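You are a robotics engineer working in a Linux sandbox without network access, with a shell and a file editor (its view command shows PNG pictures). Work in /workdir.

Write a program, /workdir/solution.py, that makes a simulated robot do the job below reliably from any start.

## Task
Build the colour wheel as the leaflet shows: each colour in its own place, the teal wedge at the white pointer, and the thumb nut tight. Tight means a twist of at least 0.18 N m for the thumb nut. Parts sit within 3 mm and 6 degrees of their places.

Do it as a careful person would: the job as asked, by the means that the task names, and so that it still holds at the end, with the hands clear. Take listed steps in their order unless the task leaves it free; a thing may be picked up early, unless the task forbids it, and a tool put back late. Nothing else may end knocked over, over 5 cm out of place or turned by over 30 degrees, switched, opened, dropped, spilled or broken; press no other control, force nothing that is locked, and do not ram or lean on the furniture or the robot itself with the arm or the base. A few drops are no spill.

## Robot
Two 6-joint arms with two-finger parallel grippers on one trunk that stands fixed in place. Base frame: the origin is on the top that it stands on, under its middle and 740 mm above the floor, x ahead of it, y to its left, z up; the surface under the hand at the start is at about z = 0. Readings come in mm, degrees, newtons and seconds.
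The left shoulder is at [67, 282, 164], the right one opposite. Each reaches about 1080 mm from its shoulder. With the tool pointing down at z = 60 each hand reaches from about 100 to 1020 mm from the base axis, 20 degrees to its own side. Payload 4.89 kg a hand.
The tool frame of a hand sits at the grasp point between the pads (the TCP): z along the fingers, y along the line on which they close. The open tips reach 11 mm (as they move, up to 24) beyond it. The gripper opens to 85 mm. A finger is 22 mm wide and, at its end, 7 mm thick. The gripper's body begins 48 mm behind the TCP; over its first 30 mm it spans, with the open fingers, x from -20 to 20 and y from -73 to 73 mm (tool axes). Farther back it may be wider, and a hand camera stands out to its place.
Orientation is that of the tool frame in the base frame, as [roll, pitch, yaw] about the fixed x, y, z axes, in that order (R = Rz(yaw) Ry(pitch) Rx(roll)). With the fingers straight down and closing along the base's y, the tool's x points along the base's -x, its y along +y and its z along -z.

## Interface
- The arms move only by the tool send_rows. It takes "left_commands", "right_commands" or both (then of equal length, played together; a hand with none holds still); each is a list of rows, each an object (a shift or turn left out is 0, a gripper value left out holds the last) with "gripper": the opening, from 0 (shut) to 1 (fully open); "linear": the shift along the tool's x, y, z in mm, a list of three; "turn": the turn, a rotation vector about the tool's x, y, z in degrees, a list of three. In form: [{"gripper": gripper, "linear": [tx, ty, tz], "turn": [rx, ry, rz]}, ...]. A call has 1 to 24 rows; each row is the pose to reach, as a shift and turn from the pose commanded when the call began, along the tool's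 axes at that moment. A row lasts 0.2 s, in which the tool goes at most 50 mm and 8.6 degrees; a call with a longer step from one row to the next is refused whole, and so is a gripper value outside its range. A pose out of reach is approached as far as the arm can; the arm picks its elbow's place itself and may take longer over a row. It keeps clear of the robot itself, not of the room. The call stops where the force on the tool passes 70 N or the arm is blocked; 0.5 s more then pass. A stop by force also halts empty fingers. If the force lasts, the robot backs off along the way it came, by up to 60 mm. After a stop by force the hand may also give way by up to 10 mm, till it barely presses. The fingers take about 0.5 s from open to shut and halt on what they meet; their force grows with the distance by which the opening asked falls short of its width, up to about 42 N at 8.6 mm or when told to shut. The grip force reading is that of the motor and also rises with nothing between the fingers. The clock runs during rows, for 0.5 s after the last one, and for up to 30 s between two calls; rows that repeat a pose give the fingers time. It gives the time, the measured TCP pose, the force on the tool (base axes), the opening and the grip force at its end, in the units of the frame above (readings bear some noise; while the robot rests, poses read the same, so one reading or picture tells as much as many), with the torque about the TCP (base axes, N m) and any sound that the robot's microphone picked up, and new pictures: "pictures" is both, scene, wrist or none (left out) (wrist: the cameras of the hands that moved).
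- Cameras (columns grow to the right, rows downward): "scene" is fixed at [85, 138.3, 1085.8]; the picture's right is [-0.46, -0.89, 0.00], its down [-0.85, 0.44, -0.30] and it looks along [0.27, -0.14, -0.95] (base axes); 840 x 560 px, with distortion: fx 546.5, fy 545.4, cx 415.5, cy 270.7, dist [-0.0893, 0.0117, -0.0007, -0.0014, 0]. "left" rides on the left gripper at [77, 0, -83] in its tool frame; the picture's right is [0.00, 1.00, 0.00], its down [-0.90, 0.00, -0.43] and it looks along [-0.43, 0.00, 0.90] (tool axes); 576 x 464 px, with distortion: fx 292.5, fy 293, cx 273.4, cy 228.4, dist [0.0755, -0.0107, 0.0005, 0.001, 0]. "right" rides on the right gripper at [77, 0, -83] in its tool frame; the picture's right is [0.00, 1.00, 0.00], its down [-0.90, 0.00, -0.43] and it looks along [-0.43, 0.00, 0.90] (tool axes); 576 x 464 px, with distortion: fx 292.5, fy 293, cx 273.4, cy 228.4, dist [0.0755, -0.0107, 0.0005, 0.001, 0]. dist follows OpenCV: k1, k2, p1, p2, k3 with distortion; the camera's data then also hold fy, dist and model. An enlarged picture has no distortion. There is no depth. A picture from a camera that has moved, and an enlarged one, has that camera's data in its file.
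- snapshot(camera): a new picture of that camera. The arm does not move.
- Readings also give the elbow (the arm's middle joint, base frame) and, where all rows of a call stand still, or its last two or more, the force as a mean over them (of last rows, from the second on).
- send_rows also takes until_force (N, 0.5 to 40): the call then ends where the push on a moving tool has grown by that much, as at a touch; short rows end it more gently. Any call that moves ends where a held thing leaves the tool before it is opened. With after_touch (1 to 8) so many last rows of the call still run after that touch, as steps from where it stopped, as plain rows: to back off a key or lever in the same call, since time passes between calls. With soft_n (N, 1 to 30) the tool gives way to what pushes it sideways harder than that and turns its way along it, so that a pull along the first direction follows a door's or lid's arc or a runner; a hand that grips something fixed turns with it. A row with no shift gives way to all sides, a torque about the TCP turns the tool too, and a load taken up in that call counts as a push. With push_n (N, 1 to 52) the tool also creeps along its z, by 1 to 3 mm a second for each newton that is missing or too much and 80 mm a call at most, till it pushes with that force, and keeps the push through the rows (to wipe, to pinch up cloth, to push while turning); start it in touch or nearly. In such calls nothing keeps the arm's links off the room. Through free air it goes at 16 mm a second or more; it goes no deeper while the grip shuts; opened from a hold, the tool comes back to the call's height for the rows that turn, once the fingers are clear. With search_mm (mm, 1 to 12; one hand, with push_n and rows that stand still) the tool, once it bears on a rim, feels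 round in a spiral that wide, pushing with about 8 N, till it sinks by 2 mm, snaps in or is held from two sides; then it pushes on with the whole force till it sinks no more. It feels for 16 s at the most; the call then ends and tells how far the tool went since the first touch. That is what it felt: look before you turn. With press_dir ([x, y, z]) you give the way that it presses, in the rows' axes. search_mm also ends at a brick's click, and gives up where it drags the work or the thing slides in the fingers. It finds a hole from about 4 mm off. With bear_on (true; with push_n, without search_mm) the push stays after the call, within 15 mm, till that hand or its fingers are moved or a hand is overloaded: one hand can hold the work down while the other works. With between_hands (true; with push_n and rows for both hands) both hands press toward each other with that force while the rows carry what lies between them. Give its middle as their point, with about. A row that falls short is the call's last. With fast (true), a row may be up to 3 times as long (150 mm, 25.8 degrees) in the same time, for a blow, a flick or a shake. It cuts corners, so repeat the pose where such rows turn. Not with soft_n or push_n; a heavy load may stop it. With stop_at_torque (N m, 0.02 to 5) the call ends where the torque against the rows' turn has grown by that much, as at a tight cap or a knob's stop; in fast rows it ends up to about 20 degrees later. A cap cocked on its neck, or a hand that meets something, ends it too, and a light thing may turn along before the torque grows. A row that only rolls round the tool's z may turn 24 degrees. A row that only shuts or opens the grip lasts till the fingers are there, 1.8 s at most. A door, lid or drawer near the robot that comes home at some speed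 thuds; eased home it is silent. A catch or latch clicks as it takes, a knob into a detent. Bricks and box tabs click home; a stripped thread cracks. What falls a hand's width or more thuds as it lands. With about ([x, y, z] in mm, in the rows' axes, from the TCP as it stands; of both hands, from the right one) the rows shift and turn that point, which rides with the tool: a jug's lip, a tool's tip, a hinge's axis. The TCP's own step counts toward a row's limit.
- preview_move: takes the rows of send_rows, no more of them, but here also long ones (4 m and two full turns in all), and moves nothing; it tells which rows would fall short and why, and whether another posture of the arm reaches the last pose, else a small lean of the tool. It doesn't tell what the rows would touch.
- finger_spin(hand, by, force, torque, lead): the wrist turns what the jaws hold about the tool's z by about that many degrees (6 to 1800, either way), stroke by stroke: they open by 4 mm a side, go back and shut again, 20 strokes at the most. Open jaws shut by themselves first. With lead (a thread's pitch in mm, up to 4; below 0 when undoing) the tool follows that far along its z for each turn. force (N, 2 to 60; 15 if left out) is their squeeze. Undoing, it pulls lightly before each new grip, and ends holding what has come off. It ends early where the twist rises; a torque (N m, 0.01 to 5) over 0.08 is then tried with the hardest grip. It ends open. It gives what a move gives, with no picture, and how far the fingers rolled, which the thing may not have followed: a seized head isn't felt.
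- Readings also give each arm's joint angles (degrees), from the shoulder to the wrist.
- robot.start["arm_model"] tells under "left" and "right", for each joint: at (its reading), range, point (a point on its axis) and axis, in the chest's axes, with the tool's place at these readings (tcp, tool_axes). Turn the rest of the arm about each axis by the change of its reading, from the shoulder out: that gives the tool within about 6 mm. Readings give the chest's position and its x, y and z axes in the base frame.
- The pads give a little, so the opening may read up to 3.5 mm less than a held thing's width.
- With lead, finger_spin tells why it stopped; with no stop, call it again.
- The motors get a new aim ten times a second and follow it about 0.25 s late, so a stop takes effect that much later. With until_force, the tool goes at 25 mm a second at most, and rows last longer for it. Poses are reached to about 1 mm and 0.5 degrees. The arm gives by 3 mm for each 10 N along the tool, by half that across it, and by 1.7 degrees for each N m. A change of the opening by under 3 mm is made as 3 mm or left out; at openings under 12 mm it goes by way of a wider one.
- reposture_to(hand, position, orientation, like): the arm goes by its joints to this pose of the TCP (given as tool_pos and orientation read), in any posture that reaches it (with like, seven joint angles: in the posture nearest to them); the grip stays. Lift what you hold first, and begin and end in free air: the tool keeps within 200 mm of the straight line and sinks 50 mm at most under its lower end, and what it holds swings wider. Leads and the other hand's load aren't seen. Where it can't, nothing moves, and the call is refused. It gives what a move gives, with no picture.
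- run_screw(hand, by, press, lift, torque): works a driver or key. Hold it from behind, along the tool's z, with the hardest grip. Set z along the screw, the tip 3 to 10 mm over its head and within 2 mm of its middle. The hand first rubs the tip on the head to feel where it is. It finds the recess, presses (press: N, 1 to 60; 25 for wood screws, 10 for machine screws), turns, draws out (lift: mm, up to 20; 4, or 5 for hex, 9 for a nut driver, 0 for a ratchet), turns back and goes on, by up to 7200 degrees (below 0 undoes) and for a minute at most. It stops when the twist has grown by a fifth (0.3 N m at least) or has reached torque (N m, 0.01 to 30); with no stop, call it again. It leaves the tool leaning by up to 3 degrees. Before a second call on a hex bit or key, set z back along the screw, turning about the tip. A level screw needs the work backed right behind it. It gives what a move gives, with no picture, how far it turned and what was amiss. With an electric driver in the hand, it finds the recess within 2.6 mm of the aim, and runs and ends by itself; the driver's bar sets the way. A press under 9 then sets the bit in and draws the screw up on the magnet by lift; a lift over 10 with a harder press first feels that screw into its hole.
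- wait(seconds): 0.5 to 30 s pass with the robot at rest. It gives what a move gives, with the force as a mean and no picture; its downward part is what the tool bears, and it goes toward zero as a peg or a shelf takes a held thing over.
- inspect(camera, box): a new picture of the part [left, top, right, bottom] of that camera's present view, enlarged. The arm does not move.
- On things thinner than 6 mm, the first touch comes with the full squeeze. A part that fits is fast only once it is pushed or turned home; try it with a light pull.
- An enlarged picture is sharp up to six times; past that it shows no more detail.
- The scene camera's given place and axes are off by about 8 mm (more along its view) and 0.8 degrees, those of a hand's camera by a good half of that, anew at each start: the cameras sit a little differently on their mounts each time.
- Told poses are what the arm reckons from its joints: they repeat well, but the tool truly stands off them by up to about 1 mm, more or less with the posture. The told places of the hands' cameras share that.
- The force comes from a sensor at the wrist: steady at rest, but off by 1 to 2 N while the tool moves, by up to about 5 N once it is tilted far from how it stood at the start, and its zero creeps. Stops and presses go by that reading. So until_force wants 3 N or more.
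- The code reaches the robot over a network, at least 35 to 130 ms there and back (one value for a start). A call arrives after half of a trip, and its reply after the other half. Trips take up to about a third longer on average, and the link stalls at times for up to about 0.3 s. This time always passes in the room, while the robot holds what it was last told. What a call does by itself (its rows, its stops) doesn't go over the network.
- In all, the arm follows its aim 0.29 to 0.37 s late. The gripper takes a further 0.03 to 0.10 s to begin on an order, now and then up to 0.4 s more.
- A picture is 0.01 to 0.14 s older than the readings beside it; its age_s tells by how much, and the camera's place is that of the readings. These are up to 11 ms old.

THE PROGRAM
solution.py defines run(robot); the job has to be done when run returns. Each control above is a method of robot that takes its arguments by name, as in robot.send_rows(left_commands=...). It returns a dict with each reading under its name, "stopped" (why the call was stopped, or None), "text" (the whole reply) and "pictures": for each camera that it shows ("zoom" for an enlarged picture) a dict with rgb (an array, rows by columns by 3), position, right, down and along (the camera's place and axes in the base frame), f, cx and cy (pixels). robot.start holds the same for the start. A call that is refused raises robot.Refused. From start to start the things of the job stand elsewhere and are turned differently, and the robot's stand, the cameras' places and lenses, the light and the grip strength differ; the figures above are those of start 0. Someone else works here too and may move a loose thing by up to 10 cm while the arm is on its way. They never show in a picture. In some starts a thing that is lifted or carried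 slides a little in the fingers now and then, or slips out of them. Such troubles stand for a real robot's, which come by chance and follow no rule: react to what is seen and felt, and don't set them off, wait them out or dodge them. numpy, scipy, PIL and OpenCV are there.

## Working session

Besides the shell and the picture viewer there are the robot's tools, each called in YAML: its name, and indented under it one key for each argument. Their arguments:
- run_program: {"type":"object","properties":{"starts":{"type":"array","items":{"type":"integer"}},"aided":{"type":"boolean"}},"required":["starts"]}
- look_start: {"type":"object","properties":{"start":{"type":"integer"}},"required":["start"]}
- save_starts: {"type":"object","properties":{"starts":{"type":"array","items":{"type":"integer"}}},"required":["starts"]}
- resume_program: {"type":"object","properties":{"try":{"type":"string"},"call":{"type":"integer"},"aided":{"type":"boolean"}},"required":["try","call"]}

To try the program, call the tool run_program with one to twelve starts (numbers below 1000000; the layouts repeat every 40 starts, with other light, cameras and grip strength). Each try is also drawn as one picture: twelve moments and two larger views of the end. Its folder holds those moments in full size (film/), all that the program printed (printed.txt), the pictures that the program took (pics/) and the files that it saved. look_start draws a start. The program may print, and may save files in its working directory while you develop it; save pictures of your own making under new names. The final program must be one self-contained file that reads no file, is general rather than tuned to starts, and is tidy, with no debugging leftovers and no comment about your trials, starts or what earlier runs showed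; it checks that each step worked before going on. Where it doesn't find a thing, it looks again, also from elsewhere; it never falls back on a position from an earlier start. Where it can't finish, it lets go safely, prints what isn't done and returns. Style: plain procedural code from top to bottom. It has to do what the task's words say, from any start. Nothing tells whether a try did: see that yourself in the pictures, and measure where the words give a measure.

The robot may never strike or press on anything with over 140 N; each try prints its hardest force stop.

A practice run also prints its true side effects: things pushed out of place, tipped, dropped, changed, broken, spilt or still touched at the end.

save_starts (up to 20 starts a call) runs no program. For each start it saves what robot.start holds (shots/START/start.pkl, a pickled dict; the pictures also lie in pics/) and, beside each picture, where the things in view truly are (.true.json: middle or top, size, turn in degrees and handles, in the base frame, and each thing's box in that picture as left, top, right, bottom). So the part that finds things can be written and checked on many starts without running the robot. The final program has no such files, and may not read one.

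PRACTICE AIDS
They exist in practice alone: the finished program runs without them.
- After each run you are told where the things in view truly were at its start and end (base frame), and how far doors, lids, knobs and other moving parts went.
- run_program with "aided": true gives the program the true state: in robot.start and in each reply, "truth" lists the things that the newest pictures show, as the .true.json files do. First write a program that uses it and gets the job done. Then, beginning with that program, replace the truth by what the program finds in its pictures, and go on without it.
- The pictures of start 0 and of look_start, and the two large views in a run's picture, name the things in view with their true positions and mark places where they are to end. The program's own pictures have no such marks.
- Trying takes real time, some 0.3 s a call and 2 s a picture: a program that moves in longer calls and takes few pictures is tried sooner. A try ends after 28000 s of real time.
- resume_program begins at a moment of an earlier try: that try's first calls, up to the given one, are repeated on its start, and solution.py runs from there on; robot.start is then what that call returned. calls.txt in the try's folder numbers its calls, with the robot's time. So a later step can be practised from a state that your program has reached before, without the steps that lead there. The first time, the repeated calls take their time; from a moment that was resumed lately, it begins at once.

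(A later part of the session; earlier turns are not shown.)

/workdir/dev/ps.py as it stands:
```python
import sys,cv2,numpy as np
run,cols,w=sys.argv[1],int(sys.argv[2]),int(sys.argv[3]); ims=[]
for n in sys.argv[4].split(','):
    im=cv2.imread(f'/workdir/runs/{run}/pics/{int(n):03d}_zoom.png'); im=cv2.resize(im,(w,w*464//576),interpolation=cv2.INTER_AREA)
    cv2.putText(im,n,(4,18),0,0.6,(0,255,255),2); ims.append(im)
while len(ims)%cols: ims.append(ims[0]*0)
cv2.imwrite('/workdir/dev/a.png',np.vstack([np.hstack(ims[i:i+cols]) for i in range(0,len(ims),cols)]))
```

```bash
cd /workdir; python3 - <<'E'
import glob,re,json
r='runs/045_start434'
fs=sorted(int(re.findall(r'(\d+)_zoom',f)[0]) for f in glob.glob(r+'/pics/*_zoom.png'))
calls=[l.split() for l in open(r+'/calls.txt')]
ins=[c for c in calls if c[3]=='inspect']
m={int(c[0]):f for c,f in zip(ins,fs)}
for c in calls:
    if 744<=int(c[0])<=780: print(' '.join(c), m.get(int(c[0]),''))
for n in 803,807,820,824,829,833:
    print(n, open(f'{r}/pics/{n}_zoom.json').read().replace('\n','').replace('  ','')[:420])
E
cat dev/src/b_arm.py; cat dev/edge.py; cat dev/wrap.py
```

```text
744 1063.5 s wait 
745 1063.7 s inspect 799
746 1064.1 s preview_move 
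747 1068.1 s send_rows 
748 1069.2 s wait 
749 1069.3 s inspect 803
750 1070.7 s preview_move 
751 1074.0 s send_rows 
752 1075.2 s wait 
753 1075.3 s inspect 807
754 1075.4 s preview_move 
755 1076.4 s send_rows 
756 1079.1 s send_rows 
757 1080.9 s send_rows 
758 1082.8 s send_rows 
759 1083.0 s preview_move 
760 1086.8 s send_rows 
761 1087.9 s wait 
762 1088.2 s preview_move 
763 1091.2 s send_rows 
764 1092.3 s wait 
765 1092.4 s inspect 820
766 1093.7 s preview_move 
767 1097.1 s send_rows 
768 1098.2 s wait 
769 1098.3 s inspect 824
770 1098.5 s preview_move 
771 1098.8 s preview_move 
772 1102.9 s send_rows 
773 1104.0 s wait 
774 1104.2 s inspect 829
775 1105.4 s preview_move 
776 1108.0 s send_rows 
777 1109.1 s wait 
778 1109.2 s inspect 833
779 1109.4 s preview_move 
780 1109.7 s preview_move 
803 {"position": [312.1, -516.9, 203.8], "right": [-0.8424, -0.4771, 0.2505], "down": [-0.3771, 0.8541, 0.3584], "along": [-0.3849, 0.2074, -0.8993], "f": 751.4, "cx": 296.7, "cy": 247.7, "age_s": 0.106}
807 {"position": [234.7, -478.4, 210.2], "right": [-0.392, 0.92, 0.0052], "down": [0.9199, 0.3919, 0.0106], "along": [0.0077, 0.0089, -0.9999], "f": 922.9, "cx": 295.7, "cy": 239.4, "age_s": 0.101}
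820 {"position": [240.8, -403.7, 218.0], "right": [0.8341, 0.5056, -0.2208], "down": [0.5512, -0.7797, 0.2968], "along": [-0.0221, -0.3693, -0.9291], "f": 755.4, "cx": 294.2, "cy": 246.6, "age_s": 0.102}
824 {"position": [310.7, -438.0, 142.0], "right": [0.3988, -0.8835, -0.2458], "down": [-0.5479, -0.4445, 0.7087], "along": [-0.7353, -0.148, -0.6614], "f": 928.9, "cx": 292.5, "cy": 219.1, "age_s": 0.114}
829 {"position": [257.0, -425.6, 196.8], "right": [0.3339, 0.8679, -0.3676], "down": [0.8442, -0.4489, -0.293], "along": [-0.4194, -0.2125, -0.8826], "f": 755.4, "cx": 294.2, "cy": 246.6, "age_s": 0.109}
833 {"position": [187.3, -508.8, 195.8], "right": [-0.3996, 0.8834, 0.245], "down": [0.916, 0.3957, 0.067], "along": [-0.0377, 0.2512, -0.9672], "f": 887.7, "cx": 292.4, "cy": 304.7, "age_s": 0.094}


# ---------------------------------------------------------------- the arms and what they may hit
# A posture is (swing of the arm, reach, height of the TCP, pitch, splay and roll of the wrist).

SIDE = {"left": 1.0, "right": -1.0}
OTHER = {"left": "right", "right": "left"}
LINK_RADII = np.array([62, 65, 50, 55, 38, 40, 40, 40, 85, 87])
DOWN = turns(Y, 180)


def postures_of(hand, tools):
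    """The postures that put the tool at these poses."""
    side, x, z = SIDE[hand], tools[..., :3, 0], tools[..., :3, 2]
    tcp = tools[..., :3, 3] - (60, 420 * side, 0)
    wrist = tcp - 242 * z
    offset = np.arcsin(np.minimum(134 / norm(wrist[..., :2], axis=-1), 1))
    swing = np.degrees(np.arctan2(wrist[..., 1], wrist[..., 0]) + side * offset)
    out, inward = spoke(swing), spoke(swing - 90 * side)
    pitch = np.arctan2(-dot(z, out), -z[..., 2])
    back = np.sin(pitch)[..., None] * Z - np.cos(pitch)[..., None] * out
    angles = np.degrees([pitch, np.arccos(np.clip(dot(z, inward), -1, 1)),
                         np.arctan2(dot(x, np.cross(z, back)), dot(x, back))])
    return np.stack([swing, dot(tcp, out), tcp[..., 2], *angles], -1)


def arm_at(hand, postures):
    """For each posture: the tool's pose, both ends of each link, and how far the joints are from their limits."""
    side, swing = SIDE[hand], postures[:, 0]
    pitch, splay, roll = np.radians(postures[:, 3:].T)[..., None]
    out, inward = spoke(swing), spoke(swing - 90 * side)
    back = np.sin(pitch) * Z - np.cos(pitch) * out
    z = np.cos(splay) * inward - np.sin(splay) * (np.sin(pitch) * out + np.cos(pitch) * Z)
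    x = np.cos(roll) * back + np.sin(roll) * np.cross(z, back)
    foot = np.array([60, 420 * side, 164]) + 0 * out
    tcp = foot + postures[:, 1:2] * out + (134 + 242 * np.cos(splay)) * inward + (postures[:, 2:3] - 164) * Z
    tools = pose(tcp)
    tools[:, :3, :3] = np.stack([x, np.cross(z, x), z], -1)
    wrist3 = tcp - 242 * z
    wrist2 = wrist3 + 100 * back
    ahead, above = dot(wrist2 - foot, out), wrist2[:, 2] - 164
    bend = np.arccos(np.clip((ahead ** 2 + above ** 2 - 425 ** 2 - 392 ** 2) / (2 * 425 * 392), -1, 1))
    lift = np.arctan2(ahead, above) - np.arctan2(392 * np.sin(bend), 425 + 392 * np.cos(bend))
    elbow = foot + 425 * (np.sin(lift)[:, None] * out + np.cos(lift)[:, None] * Z)
    links = np.array([(foot - 130 * Z, foot + 12 * Z), (foot + 38 * inward, foot + 158 * inward),
                      (foot + 138 * inward, elbow + 138 * inward), (elbow + 27 * inward, elbow + 147 * inward),
                      (elbow + 7 * inward, wrist2 - 127 * inward), (wrist2 - 147 * inward, wrist2),
                      (wrist2 + 20 * back, wrist3), (wrist3 - 20 * z, tcp - 95 * z), (tcp - 95 * z, tcp),
                      (foot - 131 * Z, foot - 129 * Z)])
    joints = np.c_[swing, np.degrees(np.c_[lift, bend, lift + bend - pitch[:, 0]]), postures[:, 4:],
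                   dot(wrist3 - foot, out)]
    play = np.minimum(joints - (-166, -88, 22, -58, 25, -170, 70), (166, 105, 159, 265, 155, 170, 1000) - joints)
    return tools, links, play.min(1)


def tip_of(opening):
    """How far the fingertips reach beyond the TCP at this opening."""
    return 24.3 - 57 + np.sqrt(57 ** 2 - (opening / 2 - 5.2) ** 2)


def hand_balls(opening):
    """The gripper and its camera as balls (x, y, z, radius) in the tool's frame."""
    half, tip = opening / 2, tip_of(opening)
    finger = [(x, half + y, tip, 0) for x in (-11, -5.5, 0, 5.5, 11) for y in (0, 7)]
    finger += [(x, half + 4, tip - z, 4) for x in (-7, 7) for z in (6, 13, 20, 28)]
    finger += [(0, half + 9, tip - 38, 14), (0, half + 20, tip - 52, 14), (0, 38 + half / 2, -45, 18),
               (0, 56, -72, 20), (0, 16, -72, 27)]
    finger = np.array(finger)
    return np.vstack([finger, finger * (1, -1, 1, 1), (83, 0, -93, 24), (55, 0, -105, 22), (-40, 0, -96, 26)])


def room_gap(points):
    """Distance to table, board, leaflet and wall, the shelf above, and the things beside the board."""
    if S.board is None:
        return points[..., 2] - 200
    local = apply(inv(S.board), points)
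    x, y, z = np.moveaxis(local, -1, 0)
    beside = np.maximum(z - 260, (z + 2 * (500 + np.minimum(y, 60 - y))) / 2.24)
    return np.min([z, depth_outside(BOARD, local), 355 - x, 0.522 * z - 0.853 * (x - 165),
                   745 - z - 0.6 * np.maximum(x - 150, 0), beside], axis=0)


def gaps(hand, postures, opening, load=None, ignore=None, other=None):
    """For each posture: the least gap to the robot itself or to a joint's limit, and the least gap to all else.

    load holds the points of a carried part in the tool's frame; other is the other arm's posture.
    """
    tools, links, play = arm_at(hand, postures)
    balls = hand_balls(opening)
    if load is not None:
        balls = np.vstack([balls, np.c_[load, np.zeros(len(load))]])
    share = np.linspace(0, 1, 7)[:, None]
    points = np.hstack([a[:, None] + share * (b - a)[:, None] for a, b in links[2:8]]
                       + [apply(tools, balls[:, :3])])
    radii = np.r_[np.repeat(LINK_RADII[2:8], 7), balls[:, 3]]

    def gap_to(a, b, radius, first=0):
        return (segment_distance(points[:, first:], a, b) - radii[first:]).min(1) - radius

    other_links = arm_at(OTHER[hand], (posture(OTHER[hand]) if other is None else other)[None])[1]
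    own = [gap_to(*links[k][:, :, None], LINK_RADII[k], first)
           for k, first in ((0, 21), (1, 21), (2, 21), (4, 42), (9, 21))]
    own += [gap_to(*other_links[k], radius + 8 * (1 < k < 9)) for k, radius in enumerate(LINK_RADII)]
    own += [gap_to(0 * Z, 60 * Z, 45), gap_to(95 * Z - 100 * X, 95 * Z + 50 * X, 22),
            gap_to(83 * Z, 1090 * Z - 245 * X, 25)]
    points, radii = points[:, 7:], radii[7:]  # the upper arm never comes near the room
    rest = room_gap(points) - radii
    for thing in S.things.values():
        if thing is not ignore:
            near = norm(points - middle_of(thing), axis=-1) - radii < SHAPES[thing.kind].radius + 20
            local = apply(inv(thing.pose), points[near])
            outside = np.min([depth_outside(planes, local) for planes in SHAPES[thing.kind].solids], axis=0)
            rest[near] = np.minimum(rest[near], outside - np.broadcast_to(radii, near.shape)[near])
    return np.min(own + [15 * play], axis=0), rest.min(1)


def parks(hand):
    """Postures that keep an arm out of the way; the last is swung back the farthest."""
    return np.array([[SIDE[hand] * swing, reach, 330, 0, 90, 0] for swing, reach in ((35, 340), (85, 340), (158, 420))])


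def effort(hand, postures, opening, before, least=0.6, ignore=None):
    """How unhandy each posture is, coming from before: very much so if it may graze something, infinite if blocked."""
    own, rest = gaps(hand, postures, opening, ignore=ignore, other=parks(OTHER[hand])[-1])
    way = (np.abs(postures - before) * (0.05, 0.01, 0.01, 0.03, 0.03, 0.03)).sum(-1)
    stretch = np.maximum(postures[:, 1] - 450, 0) ** 2 / 4000
    cramped = np.maximum(45 - own, 0) ** 2 / 25 + 100 * np.maximum(10 - own, 0) + 3 * np.maximum(2 - rest, 0)
    graze = (rest < least) * (1500 + 300 * (least - rest))
    return np.where((own > 0) & (rest > least - 2.5), way + stretch + cramped + graze, np.inf)


def sameness(hand, postures, tried):
    """A cost for postures that are much like those already tried, given as (hand, posture)."""
    return sum(40 * np.exp(-(((postures - old) / (8, 50, 30, 20, 20, 45)) ** 2).sum(-1))
               for who, old in tried if who == hand)


# ---------------------------------------------------------------- moving

def tool(hand):
    """The tool's pose as last read."""
    turn = Rotation.from_euler("xyz", S.now[hand + "_orientation"], degrees=True).as_rotvec()
    return pose(S.now[hand + "_tool_pos"], np.degrees(turn))


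def posture(hand):
    return postures_of(hand, S.aim[hand])


def width(hand):
    return float(S.now[hand + "_grip_width"])


def settle():
    S.now = S.robot.wait(seconds=0.5)


def out_of_time():
    return S.now["t"] > TIME_LIMIT


def rows_for(hand, path):
    """The rows that lead through these poses; a turn goes on past half a circle without a jump."""
    rows, turn = [], 0 * Z
    for step in inv(S.aim[hand]) @ path:
        ways = turn_of(step) - np.outer((0, 360), unit(turn_of(step)))
        turn = ways[norm(ways - turn, axis=1).argmin()]
        rows.append({"linear": step[:3, 3].tolist(), "turn": turn.tolist()})
    return rows


def arrived(hand):
    miss = inv(S.aim[hand]) @ tool(hand)
    return norm(miss[:3, 3]) < 6 and norm(turn_of(miss)) < 4


def send(hand, path, opening=None, **options):
    """Moves the tool through these poses, one row each. Tells whether it got to the last."""
    for first in range(0, len(path), 21):
        piece = path[first:first + 21]
        rows = rows_for(hand, piece)
        if opening is not None:
            rows[0]["gripper"] = float(np.clip(opening / 85, 0, 1))
        try:
            S.now = S.robot.send_rows(**{hand + "_commands": rows}, **options)
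        except S.robot.Refused:
            return False
        S.aim[hand], stopped = piece[-1], S.now["stopped"]
        if stopped or not arrived(hand):
            settle()
        if stopped or not arrived(hand):
            S.aim[hand] = tool(hand)
            return False
    return True


def in_reach(hand, path):
    """Whether the robot itself finds that the tool can pass through these poses."""
    rows = rows_for(hand, path[np.linspace(len(path) - 1, 0, min(len(path), 24)).round().astype(int)[::-1]])
    try:
        return "every row is in reach" in S.robot.preview_move(**{hand + "_commands": rows})["text"]
    except S.robot.Refused:
        return False


def line(start, goal, step):
    """Poses along the straight way from start to goal, at most step apart."""
    way = inv(start) @ goal
    count = int(max(norm(way[:3, 3]) / step, norm(turn_of(way)) / 7.5)) + 1
    share = np.arange(1, count + 1)[:, None] / count
    return start @ pose(share * way[:3, 3], share * turn_of(way))


def straight(hand, goal, step=30, opening=None, **options):
    return send(hand, line(S.aim[hand], goal, step), opening, **options)


def set_fingers(hand, opening):
    send(hand, np.array([S.aim[hand]] * 2), opening)


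def sweep(hand, start, goal, step):
    """Postures from start to goal, so close together that the tool moves about step between them."""
    tools = arm_at(hand, np.linspace(start, goal, 21))[0]
    steps = inv(tools[:-1]) @ tools[1:]
    longest = max(norm(steps[:, :3, 3], axis=1).max(), 5.5 * norm(turn_of(steps), axis=1).max())
    return np.linspace(start, goal, int(20 * longest / step) + 2)


def free_ways(hand, goal, opening, load):
    """Paths of the tool to a posture that touch nothing: directly, over the top, or by some detour."""
    start, dice = posture(hand), np.random.default_rng(0)
    thing, points = load or (None, None)
    own, rest = gaps(hand, np.array([start, goal]), opening, points, thing)
    need_own, need_rest = min(own.min() - 2, 30), min(rest.min() - 1, 10)
    routes = [[start, goal]]
    for climb in (20, 45, 90, 160, 260):
        top = min(start[2], goal[2]) + climb
        routes.append([start, *(np.r_[end[:2], max(end[2], top), end[3:]] for end in (start, goal)), goal])
    for _ in range(40):
        shift = dice.normal(size=6) * (25, 70, 0, 10, 10, 30) + (0, 50, dice.uniform(0, 150), 0, 0, 0)
        routes.append([start, (start + goal) / 2 + shift, goal])
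        routes.append([start, start + shift, goal + shift, goal])
    for route in routes:
        legs = [(a, b) for a, b in zip(route, route[1:]) if norm(a - b) > 1e-6]
        own, rest = gaps(hand, np.vstack([goal] + [sweep(hand, *leg, 14) for leg in legs]), opening, points, thing)
        if own.min() > need_own and rest.min() > need_rest:
            yield [arm_at(hand, sweep(hand, *leg, 42))[0][1:] for leg in legs]


def travel(hand, goal, opening=None, load=None):
    """Takes the arm to a posture through free air. load is (a carried thing, its points in the tool's frame)."""
    for legs in islice(free_ways(hand, goal, max(width(hand), opening or 0), load), 16):
        if not legs or in_reach(hand, np.vstack(legs)):
            return all(send(hand, leg, opening) for leg in legs)
    return False


def make_way(hand, postures):
    """Parks the other arm, if need be, so that this one can pass through the postures."""
    other, stops = OTHER[hand], [posture(hand), *postures]
    way = np.vstack([sweep(hand, a, b, 60) for a, b in zip(stops, stops[1:])])
    free = gaps(hand, way, 85, other=parks(other)[-1])[0]
    for k, park in enumerate([posture(other), *parks(other)]):
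        if (gaps(hand, way, 85, other=park)[0] >= np.minimum(free, 70)).all():
            return k == 0 or travel(other, park)
    return False
"""practice only: picks up start 409 after the washer has flipped"""
import wrap,cw,pickle,os,numpy as np
from cw import *
CK='/workdir/dev/ck409.pkl'
def saved(n,hand,run='039_start409'):
    import json,cv2
    p=json.load(open(f'/workdir/runs/{run}/pics/{n:03d}_zoom.json')); p['rgb']=cv2.imread(f'/workdir/runs/{run}/pics/{n:03d}_zoom.png')[...,::-1].copy()
    return view_of(p,hand,85)
def setup(r,hand='right'):
    wrap_now=r.start
    pics={h:r.snapshot(camera=h)['pictures'][h] for h in SIDE}
    r.start=dict(r.wait(seconds=.5),pictures=pics); cw.begin(r)
    wrap.log('START',wrap_now['text'].replace('\n',' | '))
    hand=min(SIDE,key=width); cw.set_fingers(hand,40); cw.straight(hand,up(80)@S.aim[hand])
    if os.path.exists(CK):
        d=pickle.load(open(CK,'rb')); d.pop('aim'); vars(S).update(d); return
    S.board=S.wheel.pose=pose((355,-10,0)); S.things['wheel']=S.wheel
    look0=cw.look; todo=[9,14,18,23,32,37,41,46]
    cw.look=lambda t,d,s,hands,w: saved(todo.pop(0),hands[0])
    for h in SIDE: cw.calibrate(h)
    cw.look=look0; cw.note_wheel(S.wheel.pose)
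    S.pointer=1.0
    for n in list(KIT)[:15]: S.things[n]=Record(kind=KIT[n][0],pose=S.wheel.pose@seat_of(n)); S.seated.append(n)
    S.things['washer']=Record(kind='washer',pose=S.wheel.pose@up(72)); S.upset.add('washer')
    cw.overview()
    pickle.dump(wrap.state(),open(CK,'wb'))
def looks(robot):
    def body(r):
        setup(r); wrap.cur[0]='washer'; S.looks=[]
        for k in range(8): cw.spot('washer',apply(S.wheel.pose,72*Z)[0],210,170,0.15)
        for k in range(3): cw.spot('washer',apply(S.wheel.pose,72*Z)[0],360,380,0.15)
    wrap.main(robot,body)
def finish(robot):
    def body(r):
        setup(r); cw.TIME_LIMIT=S.now['t']+450
        print(cw.install_all(['washer']))
    wrap.main(robot,body)
def tip(robot,flip=False):
    def body(r):
        pics={h:r.snapshot(camera=h)['pictures'][h] for h in SIDE}
        r.start=dict(r.wait(seconds=.5),pictures=pics); cw.begin(r)
        d=pickle.load(open(CK,'rb')); d.pop('aim'); vars(S).update(d); S.looks=[]; wrap.cur[0]='washer'
        if flip:
            cw.set_fingers('right',40); cw.straight('right',up(40)@S.aim['right']); cw.straight('right',S.aim['right']@turns(Z,180)); cw.straight('right',up(-35)@S.aim['right'])
        cw.tip_over('right')
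        for h in SIDE:
            v=cw.look(apply(S.wheel.pose,72*Z)[0],400,480,[h]); wrap.log(cw.board_tones(v,S.wheel.pose[:3,3]))
        cw.TIME_LIMIT=S.now['t']+350
        print(cw.install_all(['washer']))
    wrap.main(robot,body)
"""dev wrapper: logs to log.txt, saves fits and checkpoints"""
import sys,os,time,pickle,traceback,copy
import numpy as np, cv2
cv2.setNumThreads(1)
import cw
from cw import *
np.set_printoptions(precision=2,suppress=True,linewidth=200)
LOG=open('log.txt','a',buffering=1); depth=[0]; calls=[0]; stack=[]; cur=['']; lastreply=[None]; lastprev=['']
def log(*a): print(f"{calls[0]:4d} {S.now['t'] if hasattr(S,'now') else 0:6.1f} "+' '*depth[0]+' '.join(str(x) for x in a),file=LOG)
def short(v):
    if isinstance(v,np.ndarray):
        if v.shape==(4,4): return f"<{v[:3,3].round(1)} t{tilt_of(v):.1f}>"
        return str(v.round(1)) if v.size<8 else f"arr{v.shape}"
    if isinstance(v,Record):
        if hasattr(v,'rgb'): return f"view({v.hand})"
        if hasattr(v,'cost'): return f"plan({v.hand} cost {v.cost:.0f} rest {v.rest} w{v.width} lean {180-tilt_of(v.tool):.0f} U{postures_of(v.hand,v.part@v.tool).round()})"
        return f"{v.kind}{middle_of(v).round(1)}t{tilt_of(v.pose):.0f}"+(f" s{v.score:.2f}" if hasattr(v,'score') else '')+(f" c{(v.colour*100).round()}" if hasattr(v,'colour') else '')
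    if isinstance(v,(list,tuple)): return '['+', '.join(short(x) for x in v)+']'
    if isinstance(v,dict): return '{..}'
    if isinstance(v,float): return f"{v:.2f}"
    return str(v)
class Proxy:
    def __init__(s,r): s.r=r; s.start=r.start; s.Refused=r.Refused
    def __getattr__(s,k):
        f=getattr(s.r,k)
        def g(**kw):
            try: r=f(**kw)
            except s.Refused as x: log('REFUSED',k,x); calls[0]+=1; raise
            calls[0]+=1
            if k=='send_rows': lastreply[0]=r
            if k=='preview_move': lastprev[0]=r['text']
            if r.get('stopped') or k=='finger_spin' or 'search_mm' in kw or 'sound' in r['text'] or 'heard' in r['text']:
                h='left' if 'left_commands' in kw or kw.get('hand')=='left' else 'right'
                log('!',k,r.get('stopped'),'|',' '.join(l for l in r['text'].split('\n') if not l.startswith(('left','right','chest','t:','stopped')))[:420],'F',r.get(h+'_force'),'T',r.get(h+'_wrist_torque'),'P',r.get(h+'_tool_pos'),'w',r.get(h+'_grip_width'))
            return r
        return g
def state(): return {k:v for k,v in vars(S).items() if k not in('robot','now')}
def trace(n,args=True):
    f=getattr(cw,n)
    def g(*a,**k):
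        if n=='install': cur[0]=a[0]
        if n in('install','tighten','put_in'): pickle.dump(state(),open(f'ck_{calls[0]:04d}_{n}_{cur[0].replace(" ","_")}.pkl','wb'))
        if args: log(n,*[short(x)[:70] for x in a])
        depth[0]+=1; stack.append(n); t=time.process_time()
        try: r=f(*a,**k)
        finally: depth[0]-=1; stack.pop()
        if args or not(r is True or r is np.True_ or isinstance(r,np.ndarray) or (n=='found_seated' and r is False)): log(' =',n,short(r),f"cpu{time.process_time()-t:.1f}" if time.process_time()-t>1 else '')
        return r
    setattr(cw,n,g)
def install_hooks():
    for n in 'locate_wheel calibrate survey install spot take put_in put_down tighten review in_seat slide_out'.split(): hasattr(cw,n) and trace(n)
    for n in 'plan_grasp detect check_seat carry travel make_way feel see_held see_wheel shows_seated twist rise'.split(): hasattr(cw,n) and trace(n,False)
    send0=cw.send
    def send(h,path,*a,**k):
        r=send0(h,path,*a,**k)
        if not r and not lastreply[0].get('stopped'): log('send short',h,'U',postures_of(h,path[-1]).round(),'at',posture(h).round(),'J',S.now[h+'_joint angles'],'|',' '.join(l for l in lastreply[0]['text'].split('\n') if not l.startswith(('left','right','chest','t:')))[:300])
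        return r
    cw.send=send
    reach0=cw.in_reach
    def in_reach(h,path):
        r=reach0(h,path)
        if not r: log('in_reach False',h,postures_of(h,path[-1]).round(),len(path),' '.join(lastprev[0].split('\n'))[:600])
        return r
    cw.in_reach=in_reach
    straight0=cw.straight
    def straight(h,*a,**k):
        r=straight0(h,*a,**k)
        if stack and stack[-1]=='twist': log('tz',S.now[h+'_wrist_torque'][2])
        return r
    cw.straight=straight
    holds0=cw.holds
    def holds(h,t):
        r=holds0(h,t)
        if not r: log('holds False',width(h),t.width)
        return r
    cw.holds=holds
    press0=cw.press
    def press(h,**k):
        z=tool(h)[2,3]; press0(h,**k); log('press',k.get('search_mm'),'dz',round(tool(h)[2,3]-z,1),'base',(tool(h)@getattr(S.things[cur[0]],'held',np.eye(4))-S.wheel.pose)[:3,3].round(1))
    cw.press=press
    home0=cw.home_in
    def home_in(h,g):
        c=calls[0]; home0(h,g); log('home_in',calls[0]-c,(tool(h)-g)[:3,3].round(2))
    cw.home_in=home_in
    fit0=cw.fit; os.makedirs('fits',exist_ok=True); cnt=[0]
    def save(view,**kw):
        v=copy.copy(view); del v.tones; v.rgb=cv2.imencode('.png',view.rgb)[1]; cnt[0]+=1
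        pickle.dump(dict(view=v,name=cur[0],call=calls[0],**kw),open(f'fits/{cnt[0]:04d}_{stack[-1] if stack else ""}.pkl','wb')); return cnt[0]
    last=[None]
    def fit(view,kind,guess,reach,*a,**k):
        at,s=fit0(view,kind,guess,reach,*a,**k)
        if stack and stack[-1] in('take','see_held','see_wheel','shows_seated'):
            n=save(view,kind=kind,guess=guess,at=at,score=s,reach=reach,a=a) if last[0] is not view else ''; last[0]=view
            log('fit',n,stack[-1],kind,f"s{s:.2f}",'d',(at-guess)[:3,3].round(2),'r',turn_of(at@inv(guess)).round(1))
        return at,s
    cw.fit=fit
    det0=cw.detect
    def detect(view,kinds,ground=8,name=None):
        r=det0(view,kinds,ground,name); log('saved',save(view,kinds=list(kinds),ground=ground,found=r,S={k:v for k,v in state().items() if k!='things'})); return r
    cw.detect=detect
def resume(robot,path):
    vars(S).update(pickle.load(open(path,'rb'))); S.robot=robot; S.now=robot.start; S.upset=set(getattr(S,'taken',()))|set(getattr(S,'upset',()))
    s0=pickle.load(open('/workdir/shots/0/start.pkl','rb')); robot.start=dict(robot.start,pictures=s0['pictures'])
def main(robot,body=None):
    install_hooks(); p=Proxy(robot)
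    try: (body or cw.run)(p)
    except Exception: log(traceback.format_exc()); print(traceback.format_exc()[-600:])
    log('END cpu',round(time.process_time()))
```

```bash
cd /workdir; python3 dev/ps.py 045_start434 4 400 803,807,820,824,829,833,838,842,846,850,856,861; python3 - <<'E'
import glob,re,json
r='runs/045_start427'
fs=sorted(int(re.findall(r'(\d+)_zoom',f)[0]) for f in glob.glob(r+'/pics/*_zoom.png'))
print(fs)
E
```

```text
[7, 13, 18, 23, 27, 36, 41, 46, 51, 55, 60, 69, 74, 79, 84, 89, 94, 99, 104, 116, 118, 121, 124, 135, 137, 142, 146, 154, 158, 163, 167, 172, 178, 183, 187, 191, 196, 200, 205, 210, 214, 219, 233, 235, 238, 240, 249, 251, 257, 261, 273, 275, 278, 280, 291, 294, 298, 302, 318, 320, 323, 325, 335, 337, 341, 348, 359, 361, 364, 366, 377, 379, 383, 387, 402, 404, 407, 409, 420, 422, 426, 430, 444, 446, 449, 451, 458, 460, 465, 469, 480, 482, 485, 487, 498, 500, 504, 508, 520, 522, 525, 527, 537, 539, 543, 548, 559, 561, 564, 566, 577, 579, 583, 587, 591, 602, 604, 607, 609, 620, 622, 626, 630, 634, 638, 642, 647, 651, 655, 660, 664, 668, 672, 676, 680, 685, 689, 693, 697, 701, 705, 711, 715, 719, 728, 732, 736, 740, 744, 748, 752, 756, 762, 766, 770, 774, 778, 782, 786, 790, 794, 798, 806, 810, 814, 818, 822, 826, 830, 834, 838, 842, 846, 860, 862, 865, 867, 877, 879, 883, 887, 898, 901, 904, 906, 916, 918, 922, 926, 930, 934, 938, 942, 946, 951, 955, 959, 963, 967, 971, 977, 981, 985, 989, 994, 998, 1002, 1007, 1011, 1015, 1019, 1023, 1027, 1031, 1035, 1041, 1045, 1049, 1053, 1057, 1061, 1065, 1071, 1075, 1079, 1087, 1091, 1100, 1104, 1108, 1112, 1116, 1121, 1126, 1130, 1134, 1138, 1142, 1146, 1148, 1150, 1154, 1156, 1158, 1162, 1166, 1170, 1174, 1178, 1183, 1187, 1191, 1195, 1199, 1203, 1207, 1211, 1215, 1219, 1223, 1228, 1232, 1237, 1243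, 1247, 1251, 1255, 1259, 1271, 1273, 1276, 1278, 1289, 1291, 1295, 1299, 1303, 1316, 1318, 1321, 1323, 1334, 1336, 1343, 1347, 1351, 1365, 1367, 1370, 1372, 1379, 1381, 1388, 1392, 1396, 1400, 1404, 1408, 1412, 1416, 1422, 1426, 1430, 1434, 1444, 1455, 1457, 1460, 1462, 1497, 1499, 1503, 1507]
```

View /workdir/runs/045_start427/film.png

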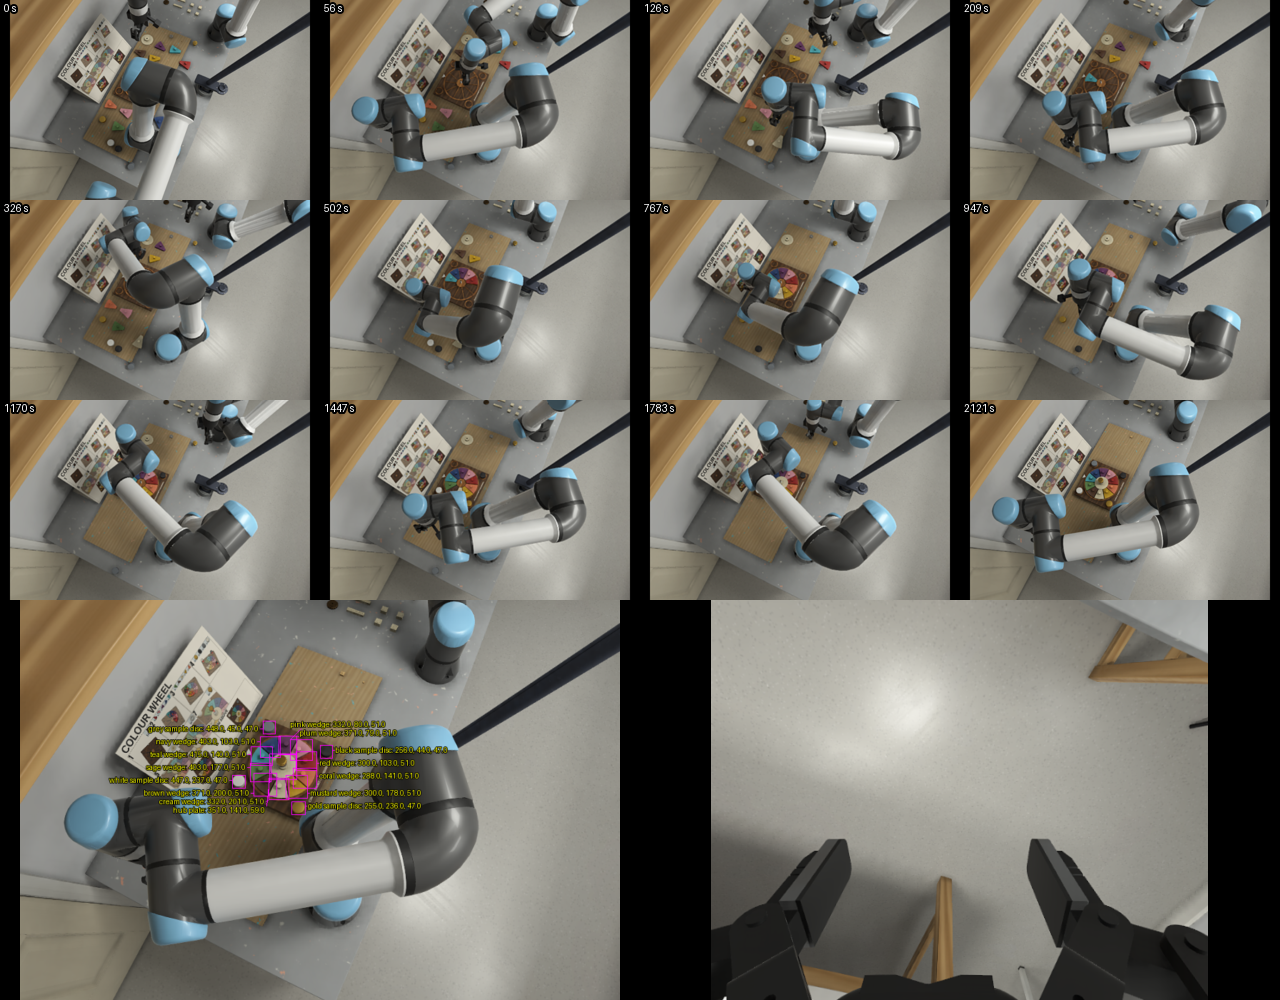

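```bash
cd /workdir; python3 dev/ps.py 045_start434 5 320 838,842,846,850,856,861,867,872,876,880,884,888,892,896,902; cp dev/a.png dev/b.png; python3 dev/ps.py 045_start427 5 320 55,60,69,142,146,154,158,163,167,630,634,638,642,647,651,1243,1247,1251,1255,1259
```

```text
(no output)
```

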